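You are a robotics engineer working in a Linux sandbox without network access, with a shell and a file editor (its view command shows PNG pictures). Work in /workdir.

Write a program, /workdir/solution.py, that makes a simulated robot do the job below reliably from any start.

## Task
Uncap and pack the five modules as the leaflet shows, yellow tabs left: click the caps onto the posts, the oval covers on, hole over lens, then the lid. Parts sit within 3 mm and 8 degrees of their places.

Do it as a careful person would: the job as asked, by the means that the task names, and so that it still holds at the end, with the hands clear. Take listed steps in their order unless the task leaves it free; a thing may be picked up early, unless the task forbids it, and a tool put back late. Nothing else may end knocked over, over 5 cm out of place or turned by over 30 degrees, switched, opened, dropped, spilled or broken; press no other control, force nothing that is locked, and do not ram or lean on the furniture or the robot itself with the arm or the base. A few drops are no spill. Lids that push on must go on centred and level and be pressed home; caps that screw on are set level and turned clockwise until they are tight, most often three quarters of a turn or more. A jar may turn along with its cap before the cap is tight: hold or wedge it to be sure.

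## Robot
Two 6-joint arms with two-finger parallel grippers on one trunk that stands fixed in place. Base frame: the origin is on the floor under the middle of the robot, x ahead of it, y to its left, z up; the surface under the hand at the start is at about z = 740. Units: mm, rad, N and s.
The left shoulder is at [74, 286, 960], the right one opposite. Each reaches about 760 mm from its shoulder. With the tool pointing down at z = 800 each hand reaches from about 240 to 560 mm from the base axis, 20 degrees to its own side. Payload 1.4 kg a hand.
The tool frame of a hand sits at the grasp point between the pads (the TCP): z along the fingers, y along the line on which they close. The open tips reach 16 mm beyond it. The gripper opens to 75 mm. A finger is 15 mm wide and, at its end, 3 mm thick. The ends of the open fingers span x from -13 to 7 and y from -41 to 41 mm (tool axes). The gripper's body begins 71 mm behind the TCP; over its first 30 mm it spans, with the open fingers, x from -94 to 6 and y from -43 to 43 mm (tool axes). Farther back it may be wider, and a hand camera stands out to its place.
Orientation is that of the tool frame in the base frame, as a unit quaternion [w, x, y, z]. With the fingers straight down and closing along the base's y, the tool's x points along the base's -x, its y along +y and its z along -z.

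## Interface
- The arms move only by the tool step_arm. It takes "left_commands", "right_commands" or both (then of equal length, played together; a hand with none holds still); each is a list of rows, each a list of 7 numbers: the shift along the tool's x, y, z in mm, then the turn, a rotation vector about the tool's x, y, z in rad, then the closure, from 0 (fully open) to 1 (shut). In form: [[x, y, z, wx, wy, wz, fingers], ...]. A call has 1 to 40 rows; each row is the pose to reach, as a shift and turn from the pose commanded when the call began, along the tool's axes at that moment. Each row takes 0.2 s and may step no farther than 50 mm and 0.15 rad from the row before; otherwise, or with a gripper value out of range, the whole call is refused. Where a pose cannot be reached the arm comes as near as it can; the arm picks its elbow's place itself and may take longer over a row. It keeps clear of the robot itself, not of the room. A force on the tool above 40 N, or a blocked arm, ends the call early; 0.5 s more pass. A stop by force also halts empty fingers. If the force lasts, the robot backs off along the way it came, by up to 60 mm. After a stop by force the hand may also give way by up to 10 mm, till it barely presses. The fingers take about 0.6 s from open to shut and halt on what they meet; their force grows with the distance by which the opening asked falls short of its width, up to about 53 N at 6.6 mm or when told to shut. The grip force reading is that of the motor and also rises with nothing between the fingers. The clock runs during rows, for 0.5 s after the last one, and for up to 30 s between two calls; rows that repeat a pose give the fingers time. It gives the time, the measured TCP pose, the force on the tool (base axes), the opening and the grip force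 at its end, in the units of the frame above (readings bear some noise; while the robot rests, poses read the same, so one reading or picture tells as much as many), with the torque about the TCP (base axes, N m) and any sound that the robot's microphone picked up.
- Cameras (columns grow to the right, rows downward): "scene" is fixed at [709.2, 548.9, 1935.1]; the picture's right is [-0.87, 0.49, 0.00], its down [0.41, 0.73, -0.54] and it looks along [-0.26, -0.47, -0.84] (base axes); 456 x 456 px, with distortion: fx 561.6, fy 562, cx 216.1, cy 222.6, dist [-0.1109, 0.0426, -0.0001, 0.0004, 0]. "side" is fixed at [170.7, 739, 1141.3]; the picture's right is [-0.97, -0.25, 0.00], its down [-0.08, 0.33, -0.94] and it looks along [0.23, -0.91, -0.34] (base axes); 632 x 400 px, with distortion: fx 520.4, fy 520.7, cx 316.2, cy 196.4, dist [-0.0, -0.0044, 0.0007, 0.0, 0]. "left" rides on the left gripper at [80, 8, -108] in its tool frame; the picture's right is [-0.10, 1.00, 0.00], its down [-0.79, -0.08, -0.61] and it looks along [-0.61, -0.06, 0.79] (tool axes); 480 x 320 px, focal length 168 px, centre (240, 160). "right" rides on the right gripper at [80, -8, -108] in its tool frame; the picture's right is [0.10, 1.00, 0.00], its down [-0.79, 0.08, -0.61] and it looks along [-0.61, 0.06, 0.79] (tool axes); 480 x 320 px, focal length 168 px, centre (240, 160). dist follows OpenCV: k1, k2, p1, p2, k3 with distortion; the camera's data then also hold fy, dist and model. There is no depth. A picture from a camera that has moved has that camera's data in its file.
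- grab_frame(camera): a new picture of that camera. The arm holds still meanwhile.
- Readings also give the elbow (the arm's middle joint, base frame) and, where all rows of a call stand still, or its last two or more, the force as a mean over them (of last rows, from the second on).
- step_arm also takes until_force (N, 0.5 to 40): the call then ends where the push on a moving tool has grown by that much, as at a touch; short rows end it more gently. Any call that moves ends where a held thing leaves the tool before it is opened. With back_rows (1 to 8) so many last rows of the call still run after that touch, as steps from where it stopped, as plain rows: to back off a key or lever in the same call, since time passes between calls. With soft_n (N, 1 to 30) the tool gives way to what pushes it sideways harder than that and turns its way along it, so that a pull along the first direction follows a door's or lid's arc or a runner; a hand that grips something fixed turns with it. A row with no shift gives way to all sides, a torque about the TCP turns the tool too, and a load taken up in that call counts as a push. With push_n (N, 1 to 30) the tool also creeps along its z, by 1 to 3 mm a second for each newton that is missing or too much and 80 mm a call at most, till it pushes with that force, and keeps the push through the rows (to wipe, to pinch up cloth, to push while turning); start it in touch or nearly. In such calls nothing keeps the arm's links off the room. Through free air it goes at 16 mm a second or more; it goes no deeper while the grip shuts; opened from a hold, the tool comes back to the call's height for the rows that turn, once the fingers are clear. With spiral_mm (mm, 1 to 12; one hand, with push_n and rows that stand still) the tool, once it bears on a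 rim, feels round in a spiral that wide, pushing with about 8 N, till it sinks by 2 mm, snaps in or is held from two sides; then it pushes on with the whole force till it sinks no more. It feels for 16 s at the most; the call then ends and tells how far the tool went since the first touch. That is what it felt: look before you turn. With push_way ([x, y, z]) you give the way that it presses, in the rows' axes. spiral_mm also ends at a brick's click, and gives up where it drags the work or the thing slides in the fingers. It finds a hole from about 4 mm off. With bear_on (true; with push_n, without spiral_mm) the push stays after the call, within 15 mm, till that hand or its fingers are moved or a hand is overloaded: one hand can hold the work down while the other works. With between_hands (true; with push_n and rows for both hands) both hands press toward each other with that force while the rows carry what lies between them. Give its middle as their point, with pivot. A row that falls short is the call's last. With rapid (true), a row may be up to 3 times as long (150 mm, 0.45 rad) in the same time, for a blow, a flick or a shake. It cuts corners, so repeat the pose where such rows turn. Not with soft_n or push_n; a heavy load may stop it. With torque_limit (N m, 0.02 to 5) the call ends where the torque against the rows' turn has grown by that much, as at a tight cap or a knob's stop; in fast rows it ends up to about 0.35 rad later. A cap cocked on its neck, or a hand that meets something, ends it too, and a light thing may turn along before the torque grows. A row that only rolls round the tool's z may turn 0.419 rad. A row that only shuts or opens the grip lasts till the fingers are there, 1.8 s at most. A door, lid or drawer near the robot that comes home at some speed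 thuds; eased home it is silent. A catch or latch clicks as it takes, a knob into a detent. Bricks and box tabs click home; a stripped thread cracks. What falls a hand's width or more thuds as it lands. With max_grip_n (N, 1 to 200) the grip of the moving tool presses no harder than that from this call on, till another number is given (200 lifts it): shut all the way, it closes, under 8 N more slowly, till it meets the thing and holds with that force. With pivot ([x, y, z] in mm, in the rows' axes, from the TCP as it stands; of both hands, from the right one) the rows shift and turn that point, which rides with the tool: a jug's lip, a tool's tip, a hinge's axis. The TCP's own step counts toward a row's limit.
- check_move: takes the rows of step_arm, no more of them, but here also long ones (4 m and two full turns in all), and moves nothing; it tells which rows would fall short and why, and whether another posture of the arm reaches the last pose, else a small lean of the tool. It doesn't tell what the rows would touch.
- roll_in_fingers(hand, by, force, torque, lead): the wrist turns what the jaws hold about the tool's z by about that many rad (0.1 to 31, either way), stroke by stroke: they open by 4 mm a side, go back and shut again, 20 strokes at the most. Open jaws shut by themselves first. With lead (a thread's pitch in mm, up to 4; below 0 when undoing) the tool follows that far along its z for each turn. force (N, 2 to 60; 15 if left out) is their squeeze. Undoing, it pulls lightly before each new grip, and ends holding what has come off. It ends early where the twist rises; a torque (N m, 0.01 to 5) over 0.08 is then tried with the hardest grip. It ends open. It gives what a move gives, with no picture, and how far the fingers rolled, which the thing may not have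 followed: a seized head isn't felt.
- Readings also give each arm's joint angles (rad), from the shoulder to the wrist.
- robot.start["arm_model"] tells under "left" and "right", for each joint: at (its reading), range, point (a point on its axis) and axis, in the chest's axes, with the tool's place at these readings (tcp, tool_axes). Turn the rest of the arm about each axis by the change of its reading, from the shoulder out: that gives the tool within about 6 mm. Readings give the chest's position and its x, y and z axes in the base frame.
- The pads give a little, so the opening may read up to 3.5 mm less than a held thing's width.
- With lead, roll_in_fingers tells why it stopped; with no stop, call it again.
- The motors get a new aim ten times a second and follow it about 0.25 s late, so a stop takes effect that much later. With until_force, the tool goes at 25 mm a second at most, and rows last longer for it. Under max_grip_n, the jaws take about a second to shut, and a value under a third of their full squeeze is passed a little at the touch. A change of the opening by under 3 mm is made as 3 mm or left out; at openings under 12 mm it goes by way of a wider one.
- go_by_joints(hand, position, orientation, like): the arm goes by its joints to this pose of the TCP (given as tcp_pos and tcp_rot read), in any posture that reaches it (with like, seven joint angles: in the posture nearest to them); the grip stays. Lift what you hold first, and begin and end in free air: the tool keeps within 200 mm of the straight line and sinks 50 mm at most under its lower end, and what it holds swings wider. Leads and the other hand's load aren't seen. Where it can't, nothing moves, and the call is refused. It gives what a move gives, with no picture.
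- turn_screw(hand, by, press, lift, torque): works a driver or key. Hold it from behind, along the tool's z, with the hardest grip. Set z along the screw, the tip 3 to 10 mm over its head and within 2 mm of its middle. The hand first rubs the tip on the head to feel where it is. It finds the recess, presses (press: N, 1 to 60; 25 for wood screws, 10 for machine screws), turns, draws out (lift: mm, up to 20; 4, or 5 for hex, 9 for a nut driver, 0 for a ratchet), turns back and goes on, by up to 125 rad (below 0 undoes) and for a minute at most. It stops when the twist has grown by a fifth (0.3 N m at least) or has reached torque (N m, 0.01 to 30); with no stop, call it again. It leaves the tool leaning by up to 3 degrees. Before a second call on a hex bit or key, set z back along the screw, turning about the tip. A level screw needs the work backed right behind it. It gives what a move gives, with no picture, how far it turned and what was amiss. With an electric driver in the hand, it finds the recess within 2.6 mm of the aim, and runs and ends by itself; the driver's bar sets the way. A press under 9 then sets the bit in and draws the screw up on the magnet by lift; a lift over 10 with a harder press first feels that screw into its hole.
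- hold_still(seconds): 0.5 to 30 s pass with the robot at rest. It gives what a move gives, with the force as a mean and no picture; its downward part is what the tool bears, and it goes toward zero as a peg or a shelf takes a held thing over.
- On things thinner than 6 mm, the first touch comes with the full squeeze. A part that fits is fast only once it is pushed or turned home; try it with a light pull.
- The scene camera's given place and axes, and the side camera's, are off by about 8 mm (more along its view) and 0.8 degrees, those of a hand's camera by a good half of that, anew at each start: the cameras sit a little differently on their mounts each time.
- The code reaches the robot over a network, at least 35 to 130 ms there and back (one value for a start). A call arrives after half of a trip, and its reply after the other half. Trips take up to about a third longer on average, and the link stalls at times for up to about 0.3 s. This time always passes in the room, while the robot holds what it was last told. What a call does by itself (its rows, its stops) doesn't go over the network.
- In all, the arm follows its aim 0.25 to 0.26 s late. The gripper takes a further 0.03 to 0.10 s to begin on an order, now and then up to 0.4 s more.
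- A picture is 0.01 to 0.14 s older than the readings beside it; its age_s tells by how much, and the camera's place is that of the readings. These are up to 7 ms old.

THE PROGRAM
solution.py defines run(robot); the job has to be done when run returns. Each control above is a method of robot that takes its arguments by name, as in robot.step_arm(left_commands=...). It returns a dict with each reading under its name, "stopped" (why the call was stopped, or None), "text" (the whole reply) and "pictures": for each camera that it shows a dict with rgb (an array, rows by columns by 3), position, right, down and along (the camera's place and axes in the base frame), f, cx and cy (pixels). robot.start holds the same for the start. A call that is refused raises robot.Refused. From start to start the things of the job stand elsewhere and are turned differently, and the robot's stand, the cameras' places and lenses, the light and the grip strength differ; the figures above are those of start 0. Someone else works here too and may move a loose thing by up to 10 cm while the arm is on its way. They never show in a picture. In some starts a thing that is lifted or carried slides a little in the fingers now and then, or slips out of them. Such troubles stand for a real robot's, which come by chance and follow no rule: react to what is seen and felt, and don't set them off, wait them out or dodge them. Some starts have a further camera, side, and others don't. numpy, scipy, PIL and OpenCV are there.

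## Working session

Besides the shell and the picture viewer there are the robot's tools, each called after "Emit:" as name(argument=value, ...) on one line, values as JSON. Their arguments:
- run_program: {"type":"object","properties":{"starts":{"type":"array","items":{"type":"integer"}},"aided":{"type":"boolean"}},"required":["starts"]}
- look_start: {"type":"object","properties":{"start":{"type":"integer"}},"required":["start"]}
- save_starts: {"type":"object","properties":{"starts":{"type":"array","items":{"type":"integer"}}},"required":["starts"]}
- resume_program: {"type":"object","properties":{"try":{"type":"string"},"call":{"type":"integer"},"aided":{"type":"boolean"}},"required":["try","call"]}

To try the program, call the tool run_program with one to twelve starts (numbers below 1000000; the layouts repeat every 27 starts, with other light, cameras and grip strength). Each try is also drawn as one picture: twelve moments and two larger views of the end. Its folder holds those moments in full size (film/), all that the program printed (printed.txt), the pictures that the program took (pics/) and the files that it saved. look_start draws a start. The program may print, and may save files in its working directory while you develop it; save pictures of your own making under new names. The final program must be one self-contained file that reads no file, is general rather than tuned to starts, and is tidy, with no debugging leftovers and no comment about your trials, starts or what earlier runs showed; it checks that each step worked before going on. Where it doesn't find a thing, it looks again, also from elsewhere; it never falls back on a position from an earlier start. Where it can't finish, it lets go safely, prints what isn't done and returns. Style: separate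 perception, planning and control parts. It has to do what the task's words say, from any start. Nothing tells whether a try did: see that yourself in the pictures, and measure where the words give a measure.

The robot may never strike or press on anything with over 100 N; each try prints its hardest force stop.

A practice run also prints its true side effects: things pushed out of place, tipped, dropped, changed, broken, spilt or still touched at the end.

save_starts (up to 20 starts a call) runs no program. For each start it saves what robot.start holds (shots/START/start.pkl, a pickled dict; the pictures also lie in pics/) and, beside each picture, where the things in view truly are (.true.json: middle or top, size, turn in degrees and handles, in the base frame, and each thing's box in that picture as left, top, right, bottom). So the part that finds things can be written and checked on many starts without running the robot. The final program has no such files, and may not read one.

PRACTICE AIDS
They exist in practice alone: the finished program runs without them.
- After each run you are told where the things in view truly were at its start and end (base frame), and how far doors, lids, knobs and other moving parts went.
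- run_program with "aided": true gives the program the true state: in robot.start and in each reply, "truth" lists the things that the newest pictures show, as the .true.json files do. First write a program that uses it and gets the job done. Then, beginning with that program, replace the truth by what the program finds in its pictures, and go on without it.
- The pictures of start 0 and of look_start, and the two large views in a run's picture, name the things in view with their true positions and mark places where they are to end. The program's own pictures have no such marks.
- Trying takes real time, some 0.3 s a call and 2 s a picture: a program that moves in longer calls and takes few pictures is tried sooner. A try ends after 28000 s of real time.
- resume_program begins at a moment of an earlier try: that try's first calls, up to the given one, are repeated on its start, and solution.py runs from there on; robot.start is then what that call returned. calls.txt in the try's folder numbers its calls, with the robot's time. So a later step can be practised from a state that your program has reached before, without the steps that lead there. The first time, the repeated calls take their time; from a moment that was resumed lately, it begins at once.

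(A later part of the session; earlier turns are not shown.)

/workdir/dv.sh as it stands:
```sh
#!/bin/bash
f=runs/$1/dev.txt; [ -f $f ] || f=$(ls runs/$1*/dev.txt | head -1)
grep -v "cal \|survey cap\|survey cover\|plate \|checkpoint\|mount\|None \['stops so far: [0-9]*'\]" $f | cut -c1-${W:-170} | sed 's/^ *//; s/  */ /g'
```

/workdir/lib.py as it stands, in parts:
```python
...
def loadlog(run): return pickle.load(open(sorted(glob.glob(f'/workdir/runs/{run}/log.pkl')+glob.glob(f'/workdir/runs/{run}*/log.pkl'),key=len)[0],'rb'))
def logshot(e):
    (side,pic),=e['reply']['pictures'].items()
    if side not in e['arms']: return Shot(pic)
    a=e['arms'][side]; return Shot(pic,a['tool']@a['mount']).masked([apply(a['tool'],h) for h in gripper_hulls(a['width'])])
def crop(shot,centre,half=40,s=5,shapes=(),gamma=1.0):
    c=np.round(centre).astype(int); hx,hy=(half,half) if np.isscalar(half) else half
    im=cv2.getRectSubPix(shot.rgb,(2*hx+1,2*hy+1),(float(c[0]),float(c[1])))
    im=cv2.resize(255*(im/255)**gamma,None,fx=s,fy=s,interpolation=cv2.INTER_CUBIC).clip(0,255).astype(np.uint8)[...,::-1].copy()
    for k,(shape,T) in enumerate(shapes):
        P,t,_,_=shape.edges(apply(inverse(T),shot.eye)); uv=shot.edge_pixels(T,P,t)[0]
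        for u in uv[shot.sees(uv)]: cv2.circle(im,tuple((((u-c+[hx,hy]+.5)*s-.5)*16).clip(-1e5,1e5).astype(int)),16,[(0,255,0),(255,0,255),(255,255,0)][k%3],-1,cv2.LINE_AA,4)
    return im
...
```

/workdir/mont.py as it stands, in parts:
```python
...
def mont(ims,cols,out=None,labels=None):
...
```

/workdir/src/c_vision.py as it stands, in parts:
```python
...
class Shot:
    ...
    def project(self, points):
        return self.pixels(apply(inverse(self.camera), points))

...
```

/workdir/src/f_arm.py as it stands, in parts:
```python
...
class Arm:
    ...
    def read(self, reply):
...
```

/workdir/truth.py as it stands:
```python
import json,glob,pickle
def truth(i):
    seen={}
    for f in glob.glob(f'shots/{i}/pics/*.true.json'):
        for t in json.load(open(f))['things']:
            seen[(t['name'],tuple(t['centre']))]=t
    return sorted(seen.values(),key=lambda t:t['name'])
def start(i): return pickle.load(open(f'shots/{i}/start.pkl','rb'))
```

Emit:
run_program(starts=[2,9,10,11,12,13,14,15,16,20], aided=true)

```text
start 2: the program did not end by itself; ended at 82 s after 35 calls; force stops 0; side effects: none; picture: runs/044_start2/film.png
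truly, at the start (base frame, mm): blister strip middle [353.0, -274.0, 746.0], turned -90.0 degrees; sample module middle [539.0, 374.0, 758.0], turned -53.0 degrees; sample module middle [538.0, 269.0, 758.0], turned -148.0 degrees; sample module middle [479.0, 319.0, 758.0], turned 22.0 degrees; sample module middle [417.0, 369.0, 758.0], turned -108.0 degrees; sample module middle [416.0, 262.0, 758.0], turned 72.0 degrees; round transport cap middle [539.0, 374.0, 765.0], turned -53.0 degrees; oval face cover middle [509.0, -182.0, 745.0], turned -47.0 degrees; round transport cap middle [538.0, 269.0, 765.0], turned -148.0 degrees; oval face cover middle [494.0, -329.0, 753.0], turned 4.0 degrees; round transport cap middle [479.0, 319.0, 765.0], turned 22.0 degrees; oval face cover middle [546.0, -310.0, 753.0], turned 71.0 degrees; round transport cap middle [417.0, 369.0, 765.0], turned -108.0 degrees; oval face cover middle [454.0, -404.0, 753.0], turned 170.0 degrees; round transport cap middle [416.0, 262.0, 765.0], turned 72.0 degrees; oval face cover middle [352.0, -340.0, 747.0], turned 53.0 degrees
truly, at the end (base frame, mm): blister strip middle [353.0, -274.0, 746.0], turned -90.0 degrees; sample module middle [539.0, 374.0, 758.0], turned -53.0 degrees; sample module middle [538.0, 269.0, 758.0], turned -148.0 degrees; sample module middle [479.0, 319.0, 758.0], turned 22.0 degrees; sample module middle [417.0, 369.0, 758.0], turned -108.0 degrees; sample module middle [416.0, 262.0, 758.0], turned 72.0 degrees; round transport cap middle [539.0, 374.0, 765.0], turned -53.0 degrees; oval face cover middle [509.0, -182.0, 745.0], turned -47.0 degrees; round transport cap middle [538.0, 269.0, 765.0], turned -148.0 degrees; oval face cover middle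 [494.0, -329.0, 753.0], turned 4.0 degrees; round transport cap middle [479.0, 319.0, 765.0], turned 22.0 degrees; oval face cover middle [546.0, -310.0, 753.0], turned 71.0 degrees; round transport cap middle [417.0, 369.0, 765.0], turned -108.0 degrees; oval face cover middle [454.0, -404.0, 753.0], turned 170.0 degrees; round transport cap middle [416.0, 262.0, 765.0], turned 72.0 degrees; oval face cover middle [352.0, -340.0, 747.0], turned 53.0 degrees

start 9: the program ran to its end; ended at 2209 s after 1467 calls; force stops 0; side effects: none; picture: runs/044_start9/film.png
truly, at the start (base frame, mm): blister strip middle [293.0, -50.0, 746.0], turned -15.0 degrees; sample module middle [413.0, 482.0, 758.0], turned -41.0 degrees; sample module middle [433.0, 379.0, 758.0], turned -136.0 degrees; sample module middle [365.0, 416.0, 758.0], turned 34.0 degrees; sample module middle [294.0, 452.0, 758.0], turned -96.0 degrees; sample module middle [315.0, 347.0, 758.0], turned 84.0 degrees; round transport cap middle [413.0, 482.0, 765.0], turned -41.0 degrees; oval face cover middle [563.0, -24.0, 745.0], turned -170.0 degrees; round transport cap middle [433.0, 379.0, 765.0], turned -136.0 degrees; oval face cover middle [430.0, -189.0, 753.0], turned -169.0 degrees; round transport cap middle [365.0, 416.0, 765.0], turned 34.0 degrees; oval face cover middle [477.0, -186.0, 753.0], turned 24.0 degrees; round transport cap middle [294.0, 452.0, 765.0], turned -96.0 degrees; oval face cover middle [601.0, -191.0, 745.0], turned -158.0 degrees; round transport cap middle [315.0, 347.0, 765.0], turned 84.0 degrees; oval face cover middle [652.0, -233.0, 745.0], turned -56.0 degrees
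truly, at the end (base frame, mm): blister strip middle [395.0, 80.0, 756.0], turned -90.0 degrees; sample module middle [394.0, 46.0, 761.0], turned -91.0 degrees; sample module middle [395.0, 13.0, 761.0], turned -92.0 degrees; sample module middle [394.0, 115.0, 761.0], turned -89.0 degrees; sample module middle [394.0, 147.0, 761.0], turned -89.0 degrees; sample module middle [394.0, 80.0, 761.0], turned -90.0 degrees; round transport cap middle [470.0, -10.0, 767.0], turned 166.0 degrees; oval face cover middle [394.0, 115.0, 768.0], turned -91.0 degrees; round transport cap middle [470.0, 35.0, 767.0], turned 90.0 degrees; oval face cover middle [395.0, 13.0, 768.0], turned -89.0 degrees; round transport cap middle [470.0, 125.0, 767.0], turned -49.0 degrees; oval face cover middle [394.0, 46.0, 768.0], turned -89.0 degrees; round transport cap middle [470.0, 170.0, 767.0], turned -53.0 degrees; oval face cover middle [394.0, 147.0, 768.0], turned -92.0 degrees; round transport cap middle [470.0, 80.0, 767.0], turned 150.0 degrees; oval face cover middle [394.0, 80.0, 768.0], turned -89.0 degrees
All five modules are packed.
calls 1467 cpu 173

start 10: the program ran to its end; ended at 2010 s after 1256 calls; force stops 0; side effects: none; picture: runs/044_start10/film.png
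truly, at the start (base frame, mm): blister strip middle [334.0, -212.0, 746.0], turned 1.0 degrees; sample module middle [520.0, 300.0, 758.0], turned -62.0 degrees; sample module middle [503.0, 196.0, 758.0], turned -157.0 degrees; sample module middle [452.0, 255.0, 758.0], turned 13.0 degrees; sample module middle [398.0, 314.0, 758.0], turned -117.0 degrees; sample module middle [381.0, 208.0, 758.0], turned 63.0 degrees; round transport cap middle [520.0, 300.0, 765.0], turned -62.0 degrees; oval face cover middle [723.0, -276.0, 745.0], turned 77.0 degrees; round transport cap middle [503.0, 196.0, 765.0], turned -157.0 degrees; oval face cover middle [515.0, -329.0, 753.0], turned -107.0 degrees; round transport cap middle [452.0, 255.0, 765.0], turned 13.0 degrees; oval face cover middle [554.0, -366.0, 753.0], turned 73.0 degrees; round transport cap middle [398.0, 314.0, 765.0], turned -117.0 degrees; oval face cover middle [444.0, -413.0, 745.0], turned -126.0 degrees; round transport cap middle [381.0, 208.0, 765.0], turned 63.0 degrees; oval face cover middle [528.0, -531.0, 745.0], turned -95.0 degrees
truly, at the end (base frame, mm): blister strip middle [445.0, -69.0, 756.0], turned 90.0 degrees; sample module middle [445.0, -37.0, 761.0], turned -91.0 degrees; sample module middle [445.0, -71.0, 761.0], turned -91.0 degrees; sample module middle [444.0, -137.0, 761.0], turned -93.0 degrees; sample module middle [444.0, -3.0, 761.0], turned -91.0 degrees; sample module middle [444.0, -104.0, 761.0], turned -91.0 degrees; round transport cap middle [520.0, 20.0, 767.0], turned 46.0 degrees; oval face cover middle [444.0, -3.0, 768.0], turned -91.0 degrees; round transport cap middle [520.0, -25.0, 767.0], turned 91.0 degrees; oval face cover middle [444.0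, -104.0, 768.0], turned -90.0 degrees; round transport cap middle [520.0, -160.0, 767.0], turned 159.0 degrees; oval face cover middle [445.0, -71.0, 768.0], turned -89.0 degrees; round transport cap middle [520.0, -115.0, 767.0], turned 132.0 degrees; oval face cover middle [444.0, -137.0, 768.0], turned -91.0 degrees; round transport cap middle [520.0, -70.0, 767.0], turned -10.0 degrees; oval face cover middle [445.0, -37.0, 768.0], turned -88.0 degrees
All five modules are packed.
calls 1256 cpu 184

start 11: the program ran to its end; ended at 2131 s after 1361 calls; force stops 0; side effects: none; picture: runs/044_start11/film.png
truly, at the start (base frame, mm): blister strip middle [338.0, -218.0, 746.0], turned -91.0 degrees; sample module middle [507.0, 408.0, 758.0], turned -56.0 degrees; sample module middle [501.0, 303.0, 758.0], turned -151.0 degrees; sample module middle [444.0, 356.0, 758.0], turned 19.0 degrees; sample module middle [385.0, 409.0, 758.0], turned -111.0 degrees; sample module middle [379.0, 302.0, 758.0], turned 69.0 degrees; round transport cap middle [507.0, 408.0, 765.0], turned -56.0 degrees; oval face cover middle [555.0, -44.0, 745.0], turned 67.0 degrees; round transport cap middle [501.0, 303.0, 765.0], turned -151.0 degrees; oval face cover middle [427.0, -252.0, 753.0], turned -155.0 degrees; round transport cap middle [444.0, 356.0, 765.0], turned 19.0 degrees; oval face cover middle [468.0, -297.0, 753.0], turned 80.0 degrees; round transport cap middle [385.0, 409.0, 765.0], turned -111.0 degrees; oval face cover middle [574.0, -166.0, 745.0], turned 42.0 degrees; round transport cap middle [379.0, 302.0, 765.0], turned 69.0 degrees; oval face cover middle [437.0, -351.0, 753.0], turned 23.0 degrees
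truly, at the end (base frame, mm): blister strip middle [394.0, 30.0, 756.0], turned -90.0 degrees; sample module middle [393.0, 31.0, 761.0], turned -92.0 degrees; sample module middle [393.0, -3.0, 761.0], turned -91.0 degrees; sample module middle [393.0, 97.0, 761.0], turned -91.0 degrees; sample module middle [393.0, -38.0, 761.0], turned -89.0 degrees; sample module middle [394.0, 64.0, 761.0], turned -88.0 degrees; round transport cap middle [470.0, 75.0, 767.0], turned -154.0 degrees; oval face cover middle [393.0, 31.0, 768.0], turned -90.0 degrees; round transport cap middle [470.0, 120.0, 767.0], turned 180.0 degrees; oval face cover middle [394.0, 64.0, 768.0], turned -89.0 degrees; round transport cap middle [470.0, -15.0, 767.0], turned 61.0 degrees; oval face cover middle [393.0, -3.0, 768.0], turned -91.0 degrees; round transport cap middle [470.0, -60.0, 767.0], turned 95.0 degrees; oval face cover middle [393.0, -38.0, 768.0], turned -91.0 degrees; round transport cap middle [470.0, 30.0, 767.0], turned 95.0 degrees; oval face cover middle [393.0, 97.0, 768.0], turned -91.0 degrees
Not done: the lid on the blister
calls 1361 cpu 270

start 12: the program did not end by itself; ended at 89 s after 36 calls; force stops 0; side effects: none; picture: runs/044_start12/film.png
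truly, at the start (base frame, mm): blister strip middle [307.0, -263.0, 746.0], turned 77.0 degrees; sample module middle [432.0, 474.0, 758.0], turned -41.0 degrees; sample module middle [454.0, 372.0, 758.0], turned -136.0 degrees; sample module middle [385.0, 408.0, 758.0], turned 34.0 degrees; sample module middle [314.0, 443.0, 758.0], turned -96.0 degrees; sample module middle [337.0, 338.0, 758.0], turned 84.0 degrees; round transport cap middle [432.0, 474.0, 765.0], turned -41.0 degrees; oval face cover middle [479.0, -121.0, 753.0], turned -133.0 degrees; round transport cap middle [454.0, 372.0, 765.0], turned -136.0 degrees; oval face cover middle [453.0, -255.0, 753.0], turned 12.0 degrees; round transport cap middle [385.0, 408.0, 765.0], turned 34.0 degrees; oval face cover middle [514.0, -223.0, 753.0], turned -89.0 degrees; round transport cap middle [314.0, 443.0, 765.0], turned -96.0 degrees; oval face cover middle [414.0, -371.0, 745.0], turned 79.0 degrees; round transport cap middle [337.0, 338.0, 765.0], turned 84.0 degrees; oval face cover middle [505.0, -385.0, 745.0], turned 165.0 degrees
truly, at the end (base frame, mm): blister strip middle [307.0, -263.0, 746.0], turned 77.0 degrees; sample module middle [432.0, 474.0, 758.0], turned -41.0 degrees; sample module middle [454.0, 372.0, 758.0], turned -136.0 degrees; sample module middle [385.0, 408.0, 758.0], turned 34.0 degrees; sample module middle [314.0, 443.0, 758.0], turned -96.0 degrees; sample module middle [337.0, 338.0, 758.0], turned 84.0 degrees; round transport cap middle [432.0, 474.0, 765.0], turned -41.0 degrees; oval face cover middle [479.0, -121.0, 753.0], turned -133.0 degrees; round transport cap middle [454.0, 372.0, 765.0], turned -136.0 degrees; oval face cover middle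 [453.0, -255.0, 753.0], turned 12.0 degrees; round transport cap middle [385.0, 408.0, 765.0], turned 34.0 degrees; oval face cover middle [514.0, -223.0, 753.0], turned -89.0 degrees; round transport cap middle [314.0, 443.0, 765.0], turned -96.0 degrees; oval face cover middle [414.0, -371.0, 745.0], turned 79.0 degrees; round transport cap middle [337.0, 338.0, 765.0], turned 84.0 degrees; oval face cover middle [505.0, -385.0, 745.0], turned 165.0 degrees

start 13: the program ran to its end; ended at 2407 s after 1692 calls; force stops 0; side effects: none; picture: runs/044_start13/film.png
truly, at the start (base frame, mm): blister strip middle [403.0, -258.0, 746.0], turned -91.0 degrees; sample module middle [522.0, 357.0, 758.0], turned -81.0 degrees; sample module middle [473.0, 264.0, 758.0], turned -176.0 degrees; sample module middle [443.0, 336.0, 758.0], turned -6.0 degrees; sample module middle [412.0, 409.0, 758.0], turned -136.0 degrees; sample module middle [362.0, 315.0, 758.0], turned 44.0 degrees; round transport cap middle [522.0, 357.0, 765.0], turned -81.0 degrees; oval face cover middle [615.0, -92.0, 745.0], turned -72.0 degrees; round transport cap middle [473.0, 264.0, 765.0], turned -176.0 degrees; oval face cover middle [474.0, -254.0, 753.0], turned 131.0 degrees; round transport cap middle [443.0, 336.0, 765.0], turned -6.0 degrees; oval face cover middle [639.0, -142.0, 745.0], turned 67.0 degrees; round transport cap middle [412.0, 409.0, 765.0], turned -136.0 degrees; oval face cover middle [483.0, -316.0, 753.0], turned -112.0 degrees; round transport cap middle [362.0, 315.0, 765.0], turned 44.0 degrees; oval face cover middle [698.0, -151.0, 745.0], turned 3.0 degrees
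truly, at the end (base frame, mm): blister strip middle [445.0, 30.0, 756.0], turned -90.0 degrees; sample module middle [444.0, 64.0, 761.0], turned -89.0 degrees; sample module middle [446.0, -3.0, 761.0], turned -94.0 degrees; sample module middle [444.0, 31.0, 761.0], turned -87.0 degrees; sample module middle [444.0, 97.0, 761.0], turned -92.0 degrees; sample module middle [444.0, -37.0, 761.0], turned -95.0 degrees; round transport cap middle [520.0, 75.0, 767.0], turned -60.0 degrees; oval face cover middle [446.0, -3.0, 768.0], turned -91.0 degrees; round transport cap middle [520.0, -15.0, 767.0], turned -43.0 degrees; oval face cover middle [444.0, 31.0, 768.0], turned -90.0 degrees; round transport cap middle [520.0, 30.0, 767.0], turned 107.0 degrees; oval face cover middle [444.0, -37.0, 768.0], turned -90.0 degrees; round transport cap middle [520.0, 120.0, 767.0], turned 105.0 degrees; oval face cover middle [444.0, 97.0, 768.0], turned -92.0 degrees; round transport cap middle [520.0, -60.0, 767.0], turned -113.0 degrees; oval face cover middle [444.0, 64.0, 768.0], turned -88.0 degrees
All five modules are packed.
calls 1692 cpu 192

start 14: the program ran to its end; ended at 1788 s after 1174 calls; force stops 0; side effects: none; picture: runs/044_start14/film.png
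truly, at the start (base frame, mm): blister strip middle [300.0, -312.0, 746.0], turned -93.0 degrees; sample module middle [406.0, 343.0, 758.0], turned -43.0 degrees; sample module middle [425.0, 239.0, 758.0], turned -138.0 degrees; sample module middle [357.0, 278.0, 758.0], turned 32.0 degrees; sample module middle [287.0, 316.0, 758.0], turned -98.0 degrees; sample module middle [306.0, 211.0, 758.0], turned 82.0 degrees; round transport cap middle [406.0, 343.0, 765.0], turned -43.0 degrees; oval face cover middle [591.0, -197.0, 745.0], turned 134.0 degrees; round transport cap middle [425.0, 239.0, 765.0], turned -138.0 degrees; oval face cover middle [403.0, -241.0, 753.0], turned -69.0 degrees; round transport cap middle [357.0, 278.0, 765.0], turned 32.0 degrees; oval face cover middle [464.0, -271.0, 753.0], turned 78.0 degrees; round transport cap middle [287.0, 316.0, 765.0], turned -98.0 degrees; oval face cover middle [332.0, -374.0, 745.0], turned -90.0 degrees; round transport cap middle [306.0, 211.0, 765.0], turned 82.0 degrees; oval face cover middle [571.0, -402.0, 745.0], turned 178.0 degrees
truly, at the end (base frame, mm): blister strip middle [344.0, -20.0, 756.0], turned -90.0 degrees; sample module middle [343.0, 14.0, 761.0], turned -87.0 degrees; sample module middle [343.0, 48.0, 761.0], turned -88.0 degrees; sample module middle [343.0, -19.0, 761.0], turned -88.0 degrees; sample module middle [343.0, -53.0, 761.0], turned -90.0 degrees; sample module middle [343.0, -87.0, 761.0], turned -89.0 degrees; round transport cap middle [420.0, -65.0, 767.0], turned 22.0 degrees; oval face cover middle [343.0, -19.0, 768.0], turned -90.0 degrees; round transport cap middle [420.0, -110.0, 767.0], turned -121.0 degrees; oval face cover middle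 [343.0, -87.0, 768.0], turned -91.0 degrees; round transport cap middle [420.0, -20.0, 767.0], turned -102.0 degrees; oval face cover middle [343.0, 48.0, 768.0], turned -90.0 degrees; round transport cap middle [420.0, 25.0, 767.0], turned 157.0 degrees; oval face cover middle [343.0, -53.0, 768.0], turned -89.0 degrees; round transport cap middle [420.0, 70.0, 767.0], turned 32.0 degrees; oval face cover middle [343.0, 14.0, 768.0], turned -89.0 degrees
EXC ots, channel, faint)
  File "solution.py", line 784, in slopes
    return (total / count).astype(np.float32)
           ^^^^^^^^^^^^^^^^^^^^^^
AttributeError: 'float' object has no attribute 'astype'

start 15: the program ran to its end; ended at 3922 s after 2221 calls; force stops 0; side effects: none; picture: runs/044_start15/film.png
truly, at the start (base frame, mm): blister strip middle [354.0, -256.0, 746.0], turned -92.0 degrees; sample module middle [420.0, 362.0, 758.0], turned -35.0 degrees; sample module middle [452.0, 262.0, 758.0], turned -130.0 degrees; sample module middle [380.0, 291.0, 758.0], turned 40.0 degrees; sample module middle [305.0, 319.0, 758.0], turned -90.0 degrees; sample module middle [339.0, 218.0, 758.0], turned 90.0 degrees; round transport cap middle [420.0, 362.0, 765.0], turned -35.0 degrees; oval face cover middle [518.0, -232.0, 753.0], turned -148.0 degrees; round transport cap middle [452.0, 262.0, 765.0], turned -130.0 degrees; oval face cover middle [446.0, -227.0, 753.0], turned -132.0 degrees; round transport cap middle [380.0, 291.0, 765.0], turned 40.0 degrees; oval face cover middle [503.0, -292.0, 753.0], turned -166.0 degrees; round transport cap middle [305.0, 319.0, 765.0], turned -90.0 degrees; oval face cover middle [433.0, -393.0, 753.0], turned 67.0 degrees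; round transport cap middle [339.0, 218.0, 765.0], turned 90.0 degrees; oval face cover middle [442.0, -336.0, 753.0], turned 161.0 degrees
truly, at the end (base frame, mm): blister strip middle [394.0, 29.0, 756.0], turned -90.0 degrees; sample module middle [395.0, 63.0, 761.0], turned -90.0 degrees; sample module middle [395.0, -38.0, 761.0], turned -89.0 degrees; sample module middle [393.0, 98.0, 761.0], turned -101.0 degrees; sample module middle [394.0, -5.0, 761.0], turned -91.0 degrees; sample module middle [394.0, 29.0, 761.0], turned -92.0 degrees; round transport cap middle [470.0, -15.0, 767.0], turned -176.0 degrees; oval face cover middle [394.0, 29.0, 768.0], turned -92.0 degrees; round transport cap middle [470.0, 30.0, 767.0], turned 92.0 degrees; oval face cover middle [395.0, 63.0, 768.0], turned -89.0 degrees; round transport cap middle [470.0, -60.0, 767.0], turned 59.0 degrees; oval face cover middle [394.0, -5.0, 768.0], turned -91.0 degrees; round transport cap middle [470.0, 120.0, 767.0], turned -46.0 degrees; oval face cover middle [317.0, 38.0, 745.0], turned 139.0 degrees; round transport cap middle [470.0, 75.0, 767.0], turned -14.0 degrees; oval face cover middle [395.0, -38.0, 768.0], turned -90.0 degrees
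Not done: 1 modules in the pockets, 1 covers on the modules, the lid on the blister
calls 2221 cpu 398

start 16: the program ran to its end; ended at 4670 s after 2735 calls; force stops 0; side effects: none; picture: runs/044_start16/film.png
truly, at the start (base frame, mm): blister strip middle [353.0, -276.0, 746.0], turned -91.0 degrees; sample module middle [410.0, 358.0, 758.0], turned -59.0 degrees; sample module middle [398.0, 254.0, 758.0], turned -154.0 degrees; sample module middle [344.0, 310.0, 758.0], turned 16.0 degrees; sample module middle [288.0, 366.0, 758.0], turned -114.0 degrees; sample module middle [276.0, 260.0, 758.0], turned 66.0 degrees; round transport cap middle [410.0, 358.0, 765.0], turned -59.0 degrees; oval face cover middle [535.0, -159.0, 745.0], turned 38.0 degrees; round transport cap middle [398.0, 254.0, 765.0], turned -154.0 degrees; oval face cover middle [450.0, -230.0, 753.0], turned 156.0 degrees; round transport cap middle [344.0, 310.0, 765.0], turned 16.0 degrees; oval face cover middle [494.0, -269.0, 753.0], turned -72.0 degrees; round transport cap middle [288.0, 366.0, 765.0], turned -114.0 degrees; oval face cover middle [518.0, -386.0, 753.0], turned 16.0 degrees; round transport cap middle [276.0, 260.0, 765.0], turned 66.0 degrees; oval face cover middle [598.0, -400.0, 745.0], turned -32.0 degrees
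truly, at the end (base frame, mm): blister strip middle [394.0, -20.0, 756.0], turned -90.0 degrees; sample module middle [393.0, 14.0, 761.0], turned -90.0 degrees; sample module middle [393.0, -54.0, 761.0], turned -90.0 degrees; sample module middle [344.0, 310.0, 758.0], turned 16.0 degrees; sample module middle [393.0, -88.0, 761.0], turned -86.0 degrees; sample module middle [393.0, 48.0, 761.0], turned -91.0 degrees; round transport cap middle [470.0, -20.0, 767.0], turned 164.0 degrees; oval face cover middle [393.0, -88.0, 768.0], turned -87.0 degrees; round transport cap middle [470.0, 70.0, 767.0], turned -82.0 degrees; oval face cover middle [393.0, 48.0, 768.0], turned -90.0 degrees; round transport cap middle [313.0, 38.0, 746.0], turned -122.0 degrees; oval face cover middle [393.0, -54.0, 768.0], turned -90.0 degrees; round transport cap middle [470.0, 25.0, 767.0], turned 107.0 degrees; oval face cover middle [393.0, 14.0, 768.0], turned -89.0 degrees; round transport cap middle [470.0, -110.0, 767.0], turned -164.0 degrees; oval face cover middle [312.0, 65.0, 745.0], turned 1.0 degrees
Not done: 1 caps on the posts, 1 modules in the pockets, 1 covers on the modules, the lid on the blister
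calls 2735 cpu 405

start 20: the program ran to its end; ended at 2031 s after 1310 calls; force stops 0; side effects: none; picture: runs/044_start20/film.png
truly, at the start (base frame, mm): blister strip middle [349.0, -251.0, 746.0], turned -89.0 degrees; sample module middle [491.0, 384.0, 758.0], turned -67.0 degrees; sample module middle [465.0, 282.0, 758.0], turned -162.0 degrees; sample module middle [419.0, 345.0, 758.0], turned 8.0 degrees; sample module middle [371.0, 408.0, 758.0], turned -122.0 degrees; sample module middle [345.0, 304.0, 758.0], turned 58.0 degrees; round transport cap middle [491.0, 384.0, 765.0], turned -67.0 degrees; oval face cover middle [601.0, -120.0, 745.0], turned 50.0 degrees; round transport cap middle [465.0, 282.0, 765.0], turned -162.0 degrees; oval face cover middle [528.0, -101.0, 745.0], turned 43.0 degrees; round transport cap middle [419.0, 345.0, 765.0], turned 8.0 degrees; oval face cover middle [477.0, -283.0, 753.0], turned -142.0 degrees; round transport cap middle [371.0, 408.0, 765.0], turned -122.0 degrees; oval face cover middle [420.0, -318.0, 753.0], turned 137.0 degrees; round transport cap middle [345.0, 304.0, 765.0], turned 58.0 degrees; oval face cover middle [710.0, -252.0, 745.0], turned -9.0 degrees
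truly, at the end (base frame, mm): blister strip middle [395.0, 30.0, 756.0], turned -90.0 degrees; sample module middle [394.0, -38.0, 761.0], turned -91.0 degrees; sample module middle [394.0, 30.0, 761.0], turned -91.0 degrees; sample module middle [393.0, 98.0, 761.0], turned -91.0 degrees; sample module middle [394.0, 64.0, 761.0], turned -92.0 degrees; sample module middle [394.0, -4.0, 761.0], turned -92.0 degrees; round transport cap middle [470.0, 120.0, 767.0], turned 137.0 degrees; oval face cover middle [393.0, 98.0, 768.0], turned -90.0 degrees; round transport cap middle [470.0, 75.0, 767.0], turned -105.0 degrees; oval face cover middle [394.0, -4.0, 768.0], turned -91.0 degrees; round transport cap middle [470.0, -15.0, 767.0], turned -104.0 degrees; oval face cover middle [394.0, -38.0, 768.0], turned -90.0 degrees; round transport cap middle [470.0, 30.0, 767.0], turned 102.0 degrees; oval face cover middle [394.0, 64.0, 768.0], turned -92.0 degrees; round transport cap middle [470.0, -60.0, 767.0], turned -24.0 degrees; oval face cover middle [394.0, 30.0, 768.0], turned -90.0 degrees
All five modules are packed.
calls 1310 cpu 165
```

```bash
cd /workdir; free -m | head -2; for s in 2 12; do ls runs/044_start$s; cat runs/044_start$s/printed.txt | tail -5; tail -3 runs/044_start$s/dev.txt; tail -2 runs/044_start$s/calls.txt | cut -c1-150; done; for s in 9 10 11 13 14 15 16 20; do echo == $s; grep "TROUBLE\|CRASH" runs/044_start$s/dev.txt | cut -c9-90 | sort | uniq -c; done
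```

```text
               total        used        free      shared  buff/cache   available
Mem:            3984         311        3729          13         133        3672
calls.txt
dev.txt
film
film.png
pics
printed.txt
solution.py
  cal left 227 1.00 6
  cal left 235 1.00 7
  cal left 204 0.91 8
34 82.2 s step_arm
35 82.3 s grab_frame
calls.txt
dev.txt
film
film.png
pics
printed.txt
solution.py
  cal left 224 0.99 6
  cal left 235 0.97 7
  cal left 215 0.96 8
35 88.8 s step_arm
36 88.9 s grab_frame
== 9
      1 the blister is not where it was
      3 the cover has shifted in the fingers
      1 the cover is not where it was
      1 the fingers did not close on the cover
      1 the module does not show clearly
== 10
      1 the lid is not where it was
== 11
      1 the fingers did not close on the lid
      3 the lid is not where it was
      7 the lid seems to be out of reach
== 13
      2 the cover has shifted in the fingers
      1 the lid is not where it was
== 14
      1 the lid slipped out of the fingers
      1 the right hand did not get through: stopped in row 13 (right hand): the held thing
== 15
      9 no module is in sight
      1 the cover has shifted in the fingers
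      1 the module is not in its seat
      2 the module is not where it was
== 16
      9 no cap is in sight
     11 no module is in sight
      1 the capped module has shifted in the fingers
      1 the cover finds no way into its seat
      1 the cover has shifted in the fingers
      1 what seemed a capped module is a overturned cover
== 20
      1 the cap does not click home
```

```bash
cd /workdir; df -h . | tail -1; (dmesg 2>/dev/null | grep -i "kill" | tail -2); echo ==11; W=160 ./dv.sh 044_start11 | grep -n "lid" | head -24 | cut -c1-150; echo ==14; W=160 ./dv.sh 044_start14 | grep -B7 -A2 "lid slipped" | cut -c1-150; echo ==16; W=160 ./dv.sh 044_start16 | grep -B12 -A22 "capped module has shifted" | cut -c1-150
```

```text
/dev/vda        252G   12G   70G  15% /
==11
2:long lid 0.47 [ 250. -242.] 80
6:58 survey lid [ 250. -242. 740.] yaw 80 
609:plan lid right cost 0.5 final True lean 15 askew -0 open 60.8 [395.27 30.31 755.48]
610:1248 recognise lid [ 253.1 -246.1 742.7] yaw 79 
611:plan lid right cost 0.1 final True lean 8 askew -0 open 60.8 [395.27 30.31 755.48]
612:1250 recognise lid [ 253.4 -244.1 742.3] yaw 80 
613:1252 sight lid [ 252.2 -243.6 741.6] yaw 79 
614:1254 sight lid [ 252.6 -242.7 741.1] yaw 79 
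618:TROUBLE the fingers did not close on the lid
619:plan lid right cost 0.1 final True lean 8 askew -0 open 60.8 [395.27 30.31 755.48]
621:TROUBLE the lid is not where it was
622:long lid 0.28 [ 298. -426.] 178
623:long near lid 0.17 [ 240.58 -240.72] 78
624:1280 survey lid [ 240.6 -240.7 740. ] yaw 78 
625:plan lid right cost 3.3 final True lean 0 askew -0 open 55.8 [395.27 30.31 755.48]
627:TROUBLE the lid is not where it was
628:long lid 0.25 [ 412. -426.] 2
629:long near lid 0.17 [ 234.58 -256.72] 75
630:1295 survey lid [ 234.6 -256.7 740. ] yaw 75 
631:plan lid right cost 1.0 final False lean 15 askew -0 open 60.8 [295. -20. 740.]
632:1297 recognise lid [ 221.2 -256.5 739.7] yaw 90 
633:plan lid right cost 11.1 final True lean 13 askew -0 open 57.9 [395.27 30.31 755.48]
635:TROUBLE the lid is not where it was
636:long lid 0.29 [ 282. -428.] 0
==14
in hand 1 [-0.43 -0.74 -0.18] [2.31 0.19 1.33] askew 0.0
1171 held lid [ 209.3 -335.7 767.3] yaw 77 
deliver lid 0 cost 0.2 False
# 1172 step_arm stopped in row 13 (right hand): the held thing left the tool; the commanded pose is now the measured one ['stopped in row 13 (right ha

TROUBLE the right hand did not get through: stopped in row 13 (right hand): the held thing left the tool; the commanded pose is now the measured one

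TROUBLE the lid slipped out of the fingers
Traceback (most recent call last):
File "solution.py", line 2825, in guarded
==16
298 recognise module [315.8 -21.3 740.6] yaw -80 err [-0.2 1.6 0.6] yaw -1.2 front 1.00
plan capped module left cost 0.0 final False lean 0 askew -0 open 36.8 None
300 recognise capped module [344.5 309.2 750.9] yaw -4 err [ 0.5 -0.8 2.9] yaw -0.0 
302 sight capped module [344.1 308.6 751.4] yaw -4 err [ 0.1 -1.5 3.4] yaw 0.0 
304 sight capped module [343.5 309. 752.1] yaw -4 err [-0.5 -1. 4.1] yaw -0.0 
settled [ 0.48 0.38 -1.37]
# 306 step_arm None ['heard: pop']
closed 24.9 expected 24.8
in hand 1 [ 0.16 0.03 -1.25] [-0.04 -1.46 0. ] askew -0.0
308 held capped module [343.3 308.8 776. ] yaw -4 err [-0.9 -1.1 28. ] yaw 0.0 
meeting [380. 0. 870.] [-0.17 0.96 0.22]

TROUBLE the capped module has shifted in the fingers
plan capped module left cost 0.0 final False lean 0 askew -0 open 36.8 None
322 recognise capped module [410.3 356.1 749. ] yaw 2 err [ 0.3 -1.9 1. ] yaw -0.0 
324 sight capped module [408.8 356.9 753. ] yaw 2 err [-1.2 -1.1 5. ] yaw -0.0 
326 sight capped module [408. 357.6 753.7] yaw 2 err [-2. -0.4 5.7] yaw -0.0 
settled [-0.21 -0. -0.51]
closed 24.9 expected 24.8
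in hand 1 [ 0.32 0.04 -0.17] [-0.16 -1.13 -0. ] askew -0.0
330 held capped module [406.5 357.3 775. ] yaw 2 err [-2.7 -0.6 7. ] yaw 0.0 
meeting [380. 0. 870.] [-0.17 0.96 0.22]
in hand 1 [-0.05 0.01 -0.02] [-0.09 -0.19 0. ] askew -0.0
333 held capped module [382.8 0.3 867.2] yaw -29 err [-2.1 3.9 1.4] yaw 0.0 
taker sees [ 1.03 0.37 0.3 0.04 -0.22 118.51] [0.2 0.19 2.81]
taker sees [ 0.8 0.38 0.51 0.04 -0.25 118.39] [0.16 0.21 2.56]
touch: gap 1.9 holder moved [-0.38 -0.17 -0.03] [-0.1 -5.5 -2.5] [ 1.6 3. -2.5]
taker sees [ 2.4 1.68 -1.4 0.03 -0.25 119.65] [0.17 0.11 0.3 ]
closed 24.0 expected 24.8
push 6 [ 3. -1. -1.3] [378.74 26.39 875.53] 24.9
# 347 step_arm None ['heard: pop']
push 11 [ 3.4 -2.3 -2.1] [377.93 30.38 875.93] 24.9
in hand 1 [-0.26 0.03 0.21] [-0.13 -0.17 0. ] askew -0.0
351 held cap [369.6 59.2 883.3] yaw -29 err [-1.3 3.4 1.4] yaw -0.0 
deliver cap 2 cost 0.7 True
```

```bash
cd /workdir; cat > q7.py <<'E'
import re,glob,numpy as np,collections
np.set_printoptions(precision=1,suppress=True,linewidth=170)
for f in sorted(glob.glob('runs/04[234]_*/dev.txt')):
    last=None; D=collections.defaultdict(list); H=[]
    L=open(f).read().split('\n')
    for i,l in enumerate(L):
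        m=re.search(r'sight (capped module|module|cover|cap|blister) .*err \[(.*?)\]',l)
        if m: last=(m[1],np.array(m[2].split(),float))
        if 'settled' in l and last: D[last[0]].append(last[1][2]); last=None
    g=[float(l.split('gap')[1].split()[0]) for l in L if 'touch: gap' in l]
    ft=[float(l.split('[')[1].split(']')[0].split()[2]) for l in L if l.strip().startswith('foot')]
    if g: print(f[5:-8].ljust(12),*['%s %.1f/%.1f'%(k[:6],np.mean(v),np.std(v)) for k,v in D.items()],'gap %.1f/%.1f'%(np.mean(g),np.std(g)),'foot %.1f'%np.mean(ft or [0]),sep=' | ')
E
python q7.py; echo ==15; W=160 ./dv.sh 044_start15 | grep -B9 -A8 "is not in its seat" | cut -c1-150
```

```text
042_start3   | bliste -0.6/0.0 | capped 2.3/1.0 | cap 1.8/0.0 | module 0.6/1.1 | cover 2.8/0.7 | gap -0.2/0.3 | foot -1.4
042_start6   | bliste -0.4/0.0 | capped 2.6/1.0 | cap -0.5/0.4 | module 0.9/0.9 | cover 1.3/1.3 | gap 1.7/0.2 | foot -1.4
043_start0   | bliste -0.1/0.0 | capped 4.4/1.6 | cap 1.6/0.5 | module 1.7/0.8 | cover 0.9/0.8 | gap 2.1/0.8 | foot -1.8
043_start1   | bliste -2.0/0.0 | capped 1.7/0.7 | cap 2.7/0.2 | module 1.3/0.7 | cover 1.9/0.9 | gap -0.5/1.5 | foot -1.7
043_start7   | bliste -0.7/0.0 | capped 2.3/0.8 | module 0.2/1.2 | cover -0.5/1.2 | gap 0.4/0.8 | foot -1.6
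043_start8   | bliste -2.1/0.0 | capped 3.0/1.1 | cap 1.5/0.3 | module 1.3/0.4 | cover 1.0/1.7 | gap 1.2/0.4 | foot -1.1
044_start10  | bliste 2.2/0.0 | capped 3.3/1.3 | cap 1.4/1.2 | module 1.5/0.1 | cover 1.5/1.7 | gap 0.0/0.6 | foot -1.7
044_start11  | bliste -0.5/0.0 | capped 3.9/0.8 | module 1.3/0.4 | cover 1.9/1.4 | gap 0.7/0.4 | foot -1.8
044_start13  | bliste -0.8/0.0 | capped 3.8/1.2 | cap 0.9/0.4 | module 1.5/0.6 | cover 1.9/2.3 | gap -0.1/0.4 | foot -1.5
044_start14  | bliste -1.3/0.0 | capped 2.8/1.2 | cap 0.8/0.0 | module 0.7/1.0 | cover 0.9/0.5 | gap 0.2/0.1 | foot -0.6
044_start15  | bliste -1.0/0.0 | capped 3.2/1.1 | cap 1.9/0.0 | module 0.8/0.5 | cover 4.3/1.2 | gap -0.2/0.1 | foot -1.9
044_start16  | bliste 0.9/0.0 | capped 4.7/1.7 | cap 2.9/0.0 | module 1.7/0.9 | cover 2.0/0.6 | gap 2.1/0.7 | foot -1.0
044_start20  | bliste 0.8/0.0 | capped 2.6/1.3 | cap 0.7/1.0 | module 1.2/0.3 | cover 2.2/1.4 | gap -0.1/0.9 | foot -2.3
044_start9   | bliste -0.4/0.0 | capped 3.9/1.3 | module 1.4/0.5 | cover 1.6/1.9 | gap 1.1/0.2 | foot -1.3
==15
1119 held cover [311.3 45.9 766.4] yaw -179 err [-0.6 1. 3.5] yaw 0.5 front 3.46
deliver cover 4 cost 1.3 True
in hand 1 [ 0. 0.04 -0.06] [ 0.36 -0.06 0.01] askew -1.1
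1122 held cover [335. 97. 751.2] yaw -91 err [-2.1 0. 3.4] yaw 0.4 front 3.46
foot [ 1.5 -0.2 -2.63] tips 3.1 [-0.4 0.4 8.1]
1127 inspect False 751.0 module [396.3 96. 751. ] yaw -92 err [ 3.3 3. -5. ] yaw 3.8 front 1.00
1129 inspect False 751.0 module [396.3 96. 751. ] yaw -92 err [ 3.3 3. -5. ] yaw 3.8 front 1.00
1131 inspect False 751.0 module [396.3 96. 751. ] yaw -92 err [ 3.3 3. -5. ] yaw 3.8 front 1.00

TROUBLE the module is not in its seat
1139 recognise cover [317.1 38.6 743.2] yaw 140 err [0.1 0.6 3.4] yaw 1.3 front 4.40
found module [] of 10
1148 survey lid [ 275.1 -192.1 737.7] yaw 97 
found module [] of 38
1181 survey lid [ 275.5 -187.8 736.6] yaw 97 
found module [] of 38
1216 survey lid [ 274.8 -187.3 739.2] yaw 97 
```

```bash
cd /workdir; cat > q8.py <<'E'
from lib import *
L=loadlog('044_start15'); last=None
for e in L:
    for t in e['reply'].get('truth',[]) if e['name']=='grab_frame' else []:
        if t['name'].startswith('sample') and np.hypot(t['centre'][0]-394,t['centre'][1]-97)<12:
            k=(t['centre'],t['yaw'],t['tilt'])
            if k!=last: print(e['n'],k)
            last=k
S=[(e,logshot(e)) for e in L if e['name']=='grab_frame' and (1126<e['n']<1132 or 1139<e['n']<1149)]
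mont([crop(s,s.project(np.array([394,97,765.])),28,5) for e,s in S][:7],4,'v/a.png',[str(e['n']) for e,s in S][:7])
E
python q8.py | tail -12; W=160 ./dv.sh 044_start15 | grep -n "deliver\|DIP\|DOWN\|TROUBLE" | sed -n '1,200p' | grep -A30 -m1 "deliver module" | cut -c1-130 | head -0;  W=160 ./dv.sh 044_start15 | grep -A22 "deliver module 4" | cut -c1-130
```

```text
765 ([397.0, 97.0, 791.0], -89.0, 1)
767 ([400.0, 95.0, 779.0], -89.0, 1)
771 ([396.0, 97.0, 776.0], -89.0, 1)
773 ([393.0, 98.0, 767.0], -89.0, 1)
777 ([396.0, 96.0, 761.0], -89.0, 0)
1073 ([395.0, 95.0, 762.0], -92.0, 4)
1077 ([393.0, 93.0, 766.0], -96.0, 30)
2161 ([393.0, 93.0, 766.0], -97.0, 30)
2203 ([393.0, 93.0, 766.0], -96.0, 30)
2205 ([393.0, 93.0, 766.0], -97.0, 30)
2212 ([393.0, 93.0, 766.0], -97.0, 29)
deliver module 4 cost 0.6 True
DIP module [0. 0.] calls 9 [-1.8 -2.2 -4.3 -1.1 0.5 -0. ] -4.1 
push 4 [ 1.4 -1.2 8.1] [395.77 96.49 779.85] 13.1
DOWN module [ 0.6 1.7 0.6 0.3 -0.2 0. ] 0.7 0
781 inspect True 751.0 module [396.8 95. 751. ] yaw -89 err [ 0.8 -1. -0. ] yaw -0.2 front 1.00
plan cover right cost 0.3 final True lean 8 askew 0 open 29.1 [394.25 29.54 762.99]
784 recognise cover [ 517.8 -231.8 751. ] yaw -149 err [-0.2 0.2 3.2] yaw -0.5 front 0.65
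786 sight cover [ 517.4 -231.6 752. ] yaw -148 err [-0.6 0.4 4.1] yaw -0.4 front 0.90
788 sight cover [ 517. -231.4 751.5] yaw -148 err [-1. 0.6 3.7] yaw -0.4 front 1.19
settled [ 0.19 -0.08 -0.16]
closed 16.7 expected 17.2
in hand 1 [-0.57 -0.08 -0.47] [0.03 0.04 0.25] askew -0.9
797 held cover [ 516.5 -231.4 773.8] yaw -148 err [-0.5 0.6 4. ] yaw -0.2 front 1.19
deliver cover 2 cost 0.5 True
in hand 1 [ 0.01 -0. 0.06] [-0. -0. -0.02] askew -0.8
799 held cover [332.2 32.6 751.6] yaw -90 err [-0.8 -0.4 1.7] yaw -0.8 front 1.19
foot [ 1.29 0.13 -1.48] tips 3.3 [-1.9 -0.8 8. ]
804 inspect True 751.0 module [393.8 29.6 751. ] yaw -93 err [-0.2 -0.4 -0. ] yaw -3.2 front 1.00
in hand 1 [ 0. 0.01 -0.2 ] [ 0.18 -0.01 -0.02] askew -0.8
806 held cover [392.1 28.6 783.8] yaw -93 err [-0.1 0.6 0.9] yaw 0.3 front 1.19
in hand 1 [-0. -0.01 -0.03] [ 0.08 0.01 -0.01] askew -0.8
808 held cover [395.5 32. 777.8] yaw -93 err [ 0.3 -0. 0.9] yaw -0.1 front 1.19
in hand 1 [ 0. -0. 0.02] [ 0. 0. -0.02] askew -0.8
```

View /workdir/v/a.png

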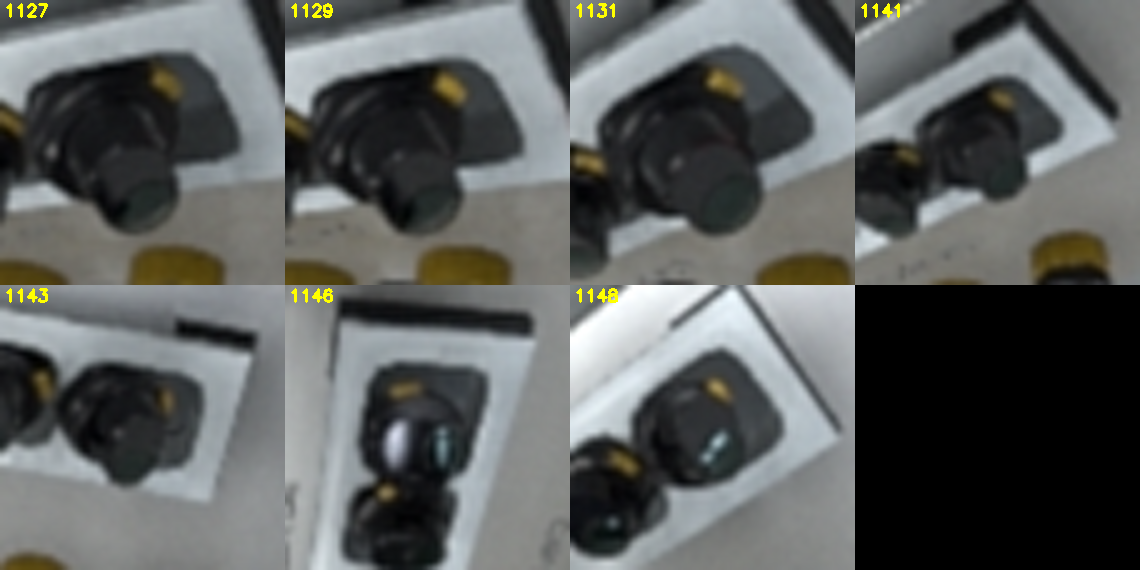

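```bash
cd /workdir; W=160 ./dv.sh 044_start15 | awk '/^10[4-9][0-9] |^11[01][0-9] /{f=1} /^1119 /{f=0} f' | grep -v "in hand 1" | cut -c1-150 | head -34; echo; for s in 9 13 16; do echo == $s; W=160 ./dv.sh 044_start$s | grep -v "^$" | grep -B3 "cover has shifted" | cut -c1-150; done
```

```text
1042 recognise cover [ 444.4 -225.7 750.1] yaw -132 err [-1.6 1.3 2.3] yaw 0.3 front 0.57
1044 sight cover [ 444. -226.5 750. ] yaw -132 err [-2. 0.5 2.2] yaw 0.4 front 0.79
1046 sight cover [ 444.3 -226.1 750.3] yaw -132 err [-1.7 0.9 2.4] yaw 0.5 front 0.92
settled [ 0.26 -0.1 0.6 ]
closed 16.7 expected 17.2
1055 held cover [ 441.9 -226.7 771.5] yaw -132 err [-1. 1.3 2.6] yaw 0.3 front 0.92
deliver cover 4 cost 0.6 True
1057 held cover [429.7 135. 764.6] yaw -90 err [-0.4 0. 0.7] yaw -0.1 front 0.92
foot [ 1.02 0.1 -0.5 ] tips 3.0 [-0.7 -1.2 4.8]
1062 inspect True 751.0 module [395.1 96.3 751. ] yaw -92 err [-0.9 0.3 -0. ] yaw -3.2 front 1.00
1064 held cover [393.5 98.9 788.4] yaw -92 err [0.4 0.9 0.5] yaw 0.5 front 0.92
1066 held cover [395.2 99.6 779. ] yaw -92 err [0. 0.5 1. ] yaw 0.3 front 0.92
1071 held cover [397.1 97.2 776.8] yaw -92 err [0.9 0.2 0.8] yaw -0.1 front 0.92

TROUBLE the cover has shifted in the fingers
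1082 recognise cover [296.3 99.7 743.7] yaw 59 err [-0.7 -0.3 3.9] yaw -1.3 front 1.13
plan cover right cost 1.4 final False lean 0 askew 0 open 24.1 [315. 40. 740.]
1086 recognise cover [ 432.4 -394. 751.9] yaw 69 err [-0.6 -1. 4. ] yaw 1.8 front 0.64
1088 sight cover [ 432.3 -394.8 752.8] yaw 68 err [-0.7 -1.8 5. ] yaw 0.7 front 0.95
1090 sight cover [ 432.1 -394.8 752.9] yaw 67 err [-0.9 -1.8 5. ] yaw 0.3 front 1.29
settled [ 0.52 -0.14 0.98]
closed 16.7 expected 17.1
1098 held cover [ 429.3 -393.7 774.3] yaw 67 err [-1.7 -0.7 5.5] yaw 0.4 front 1.29
deliver cover 3 cost 0.9 False
1106 recognise cover [312.8 42.1 743.3] yaw 177 err [-1.2 -0.9 3.5] yaw -1.5 front 1.74
plan cover left cost 0.3 final True lean 0 askew 0 open 29.1 [394.47 96.74 762.99]
1110 recognise cover [312.9 42.9 742.5] yaw -179 err [-1.1 -0.1 2.7] yaw 2.1 front 2.52
1112 sight cover [312.9 43.3 743.5] yaw -179 err [-1. 0.3 3.7] yaw 2.0 front 2.94
1114 sight cover [313.1 43.7 743.7] yaw -179 err [-0.9 0.7 3.8] yaw 1.7 front 3.46
settled [ 0.06 0.02 -0.84]
closed 16.9 expected 17.3

== 9
in hand 1 [-0.95 0.03 -1.04] [-1.05 0.24 -0.28] askew 0.2
1103 held cover [ 646.9 -237. 758.3] yaw -57 err [-5. -3. -0.5] yaw -1.3 front 1.81
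deliver cover 2 cost 0.5 True
TROUBLE the cover has shifted in the fingers
--
1155 inspect True 751.0 module [395. 148.8 751. ] yaw -86 err [-0. -0.2 -0. ] yaw 3.8 front 1.00
in hand 1 [-0.12 -0.02 -0.16] [ 0.1 -0.05 0.06] askew -0.8
1157 held cover [390.9 151.3 785.8] yaw -86 err [-0.2 1.3 -0.1] yaw 0.6 front 2.89
TROUBLE the cover has shifted in the fingers
--
1329 held cover [393.2 151.1 775.7] yaw -91 err [-1. 1.1 0.7] yaw 0.1 front 1.16
in hand 1 [0.1 0. 0.17] [ 0.31 -0.04 0.02] askew 0.7
1336 held cover [394.7 151.2 781.4] yaw -91 err [-0.5 1.2 1.5] yaw 0.1 front 1.16
TROUBLE the cover has shifted in the fingers
== 13
853 held cover [446.6 -33.2 782.8] yaw -94 err [1.4 1.7 0.9] yaw -1.0 front 1.39
in hand 1 [0.07 0. 0.51] [-0.45 0.05 -0.15] askew 1.1
855 held cover [446.9 -33.4 780.9] yaw -94 err [1.8 1.5 0. ] yaw -0.9 front 1.39
TROUBLE the cover has shifted in the fingers
--
1499 held cover [445.4 98. 775.2] yaw -92 err [2.3 1. 1.3] yaw -0.1 front 2.25
in hand 1 [-0. -0.02 -0.01] [-0.05 0.04 -0.06] askew 0.3
1506 held cover [451. 101.9 780. ] yaw -92 err [1.9 0.8 1. ] yaw -0.2 front 2.25
TROUBLE the cover has shifted in the fingers
== 16
2438 inspect True 751.0 module [394.5 14.9 751. ] yaw -86 err [ 1.5 0.9 -0. ] yaw -0.3 front 1.00
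in hand 1 [-0.01 0. -0.02] [-0.42 -0.03 0.02] askew 0.0
2440 held cover [393.6 16.1 787.5] yaw -86 err [0.5 0.1 0.6] yaw -0.1 front 1.37
TROUBLE the cover has shifted in the fingers
```

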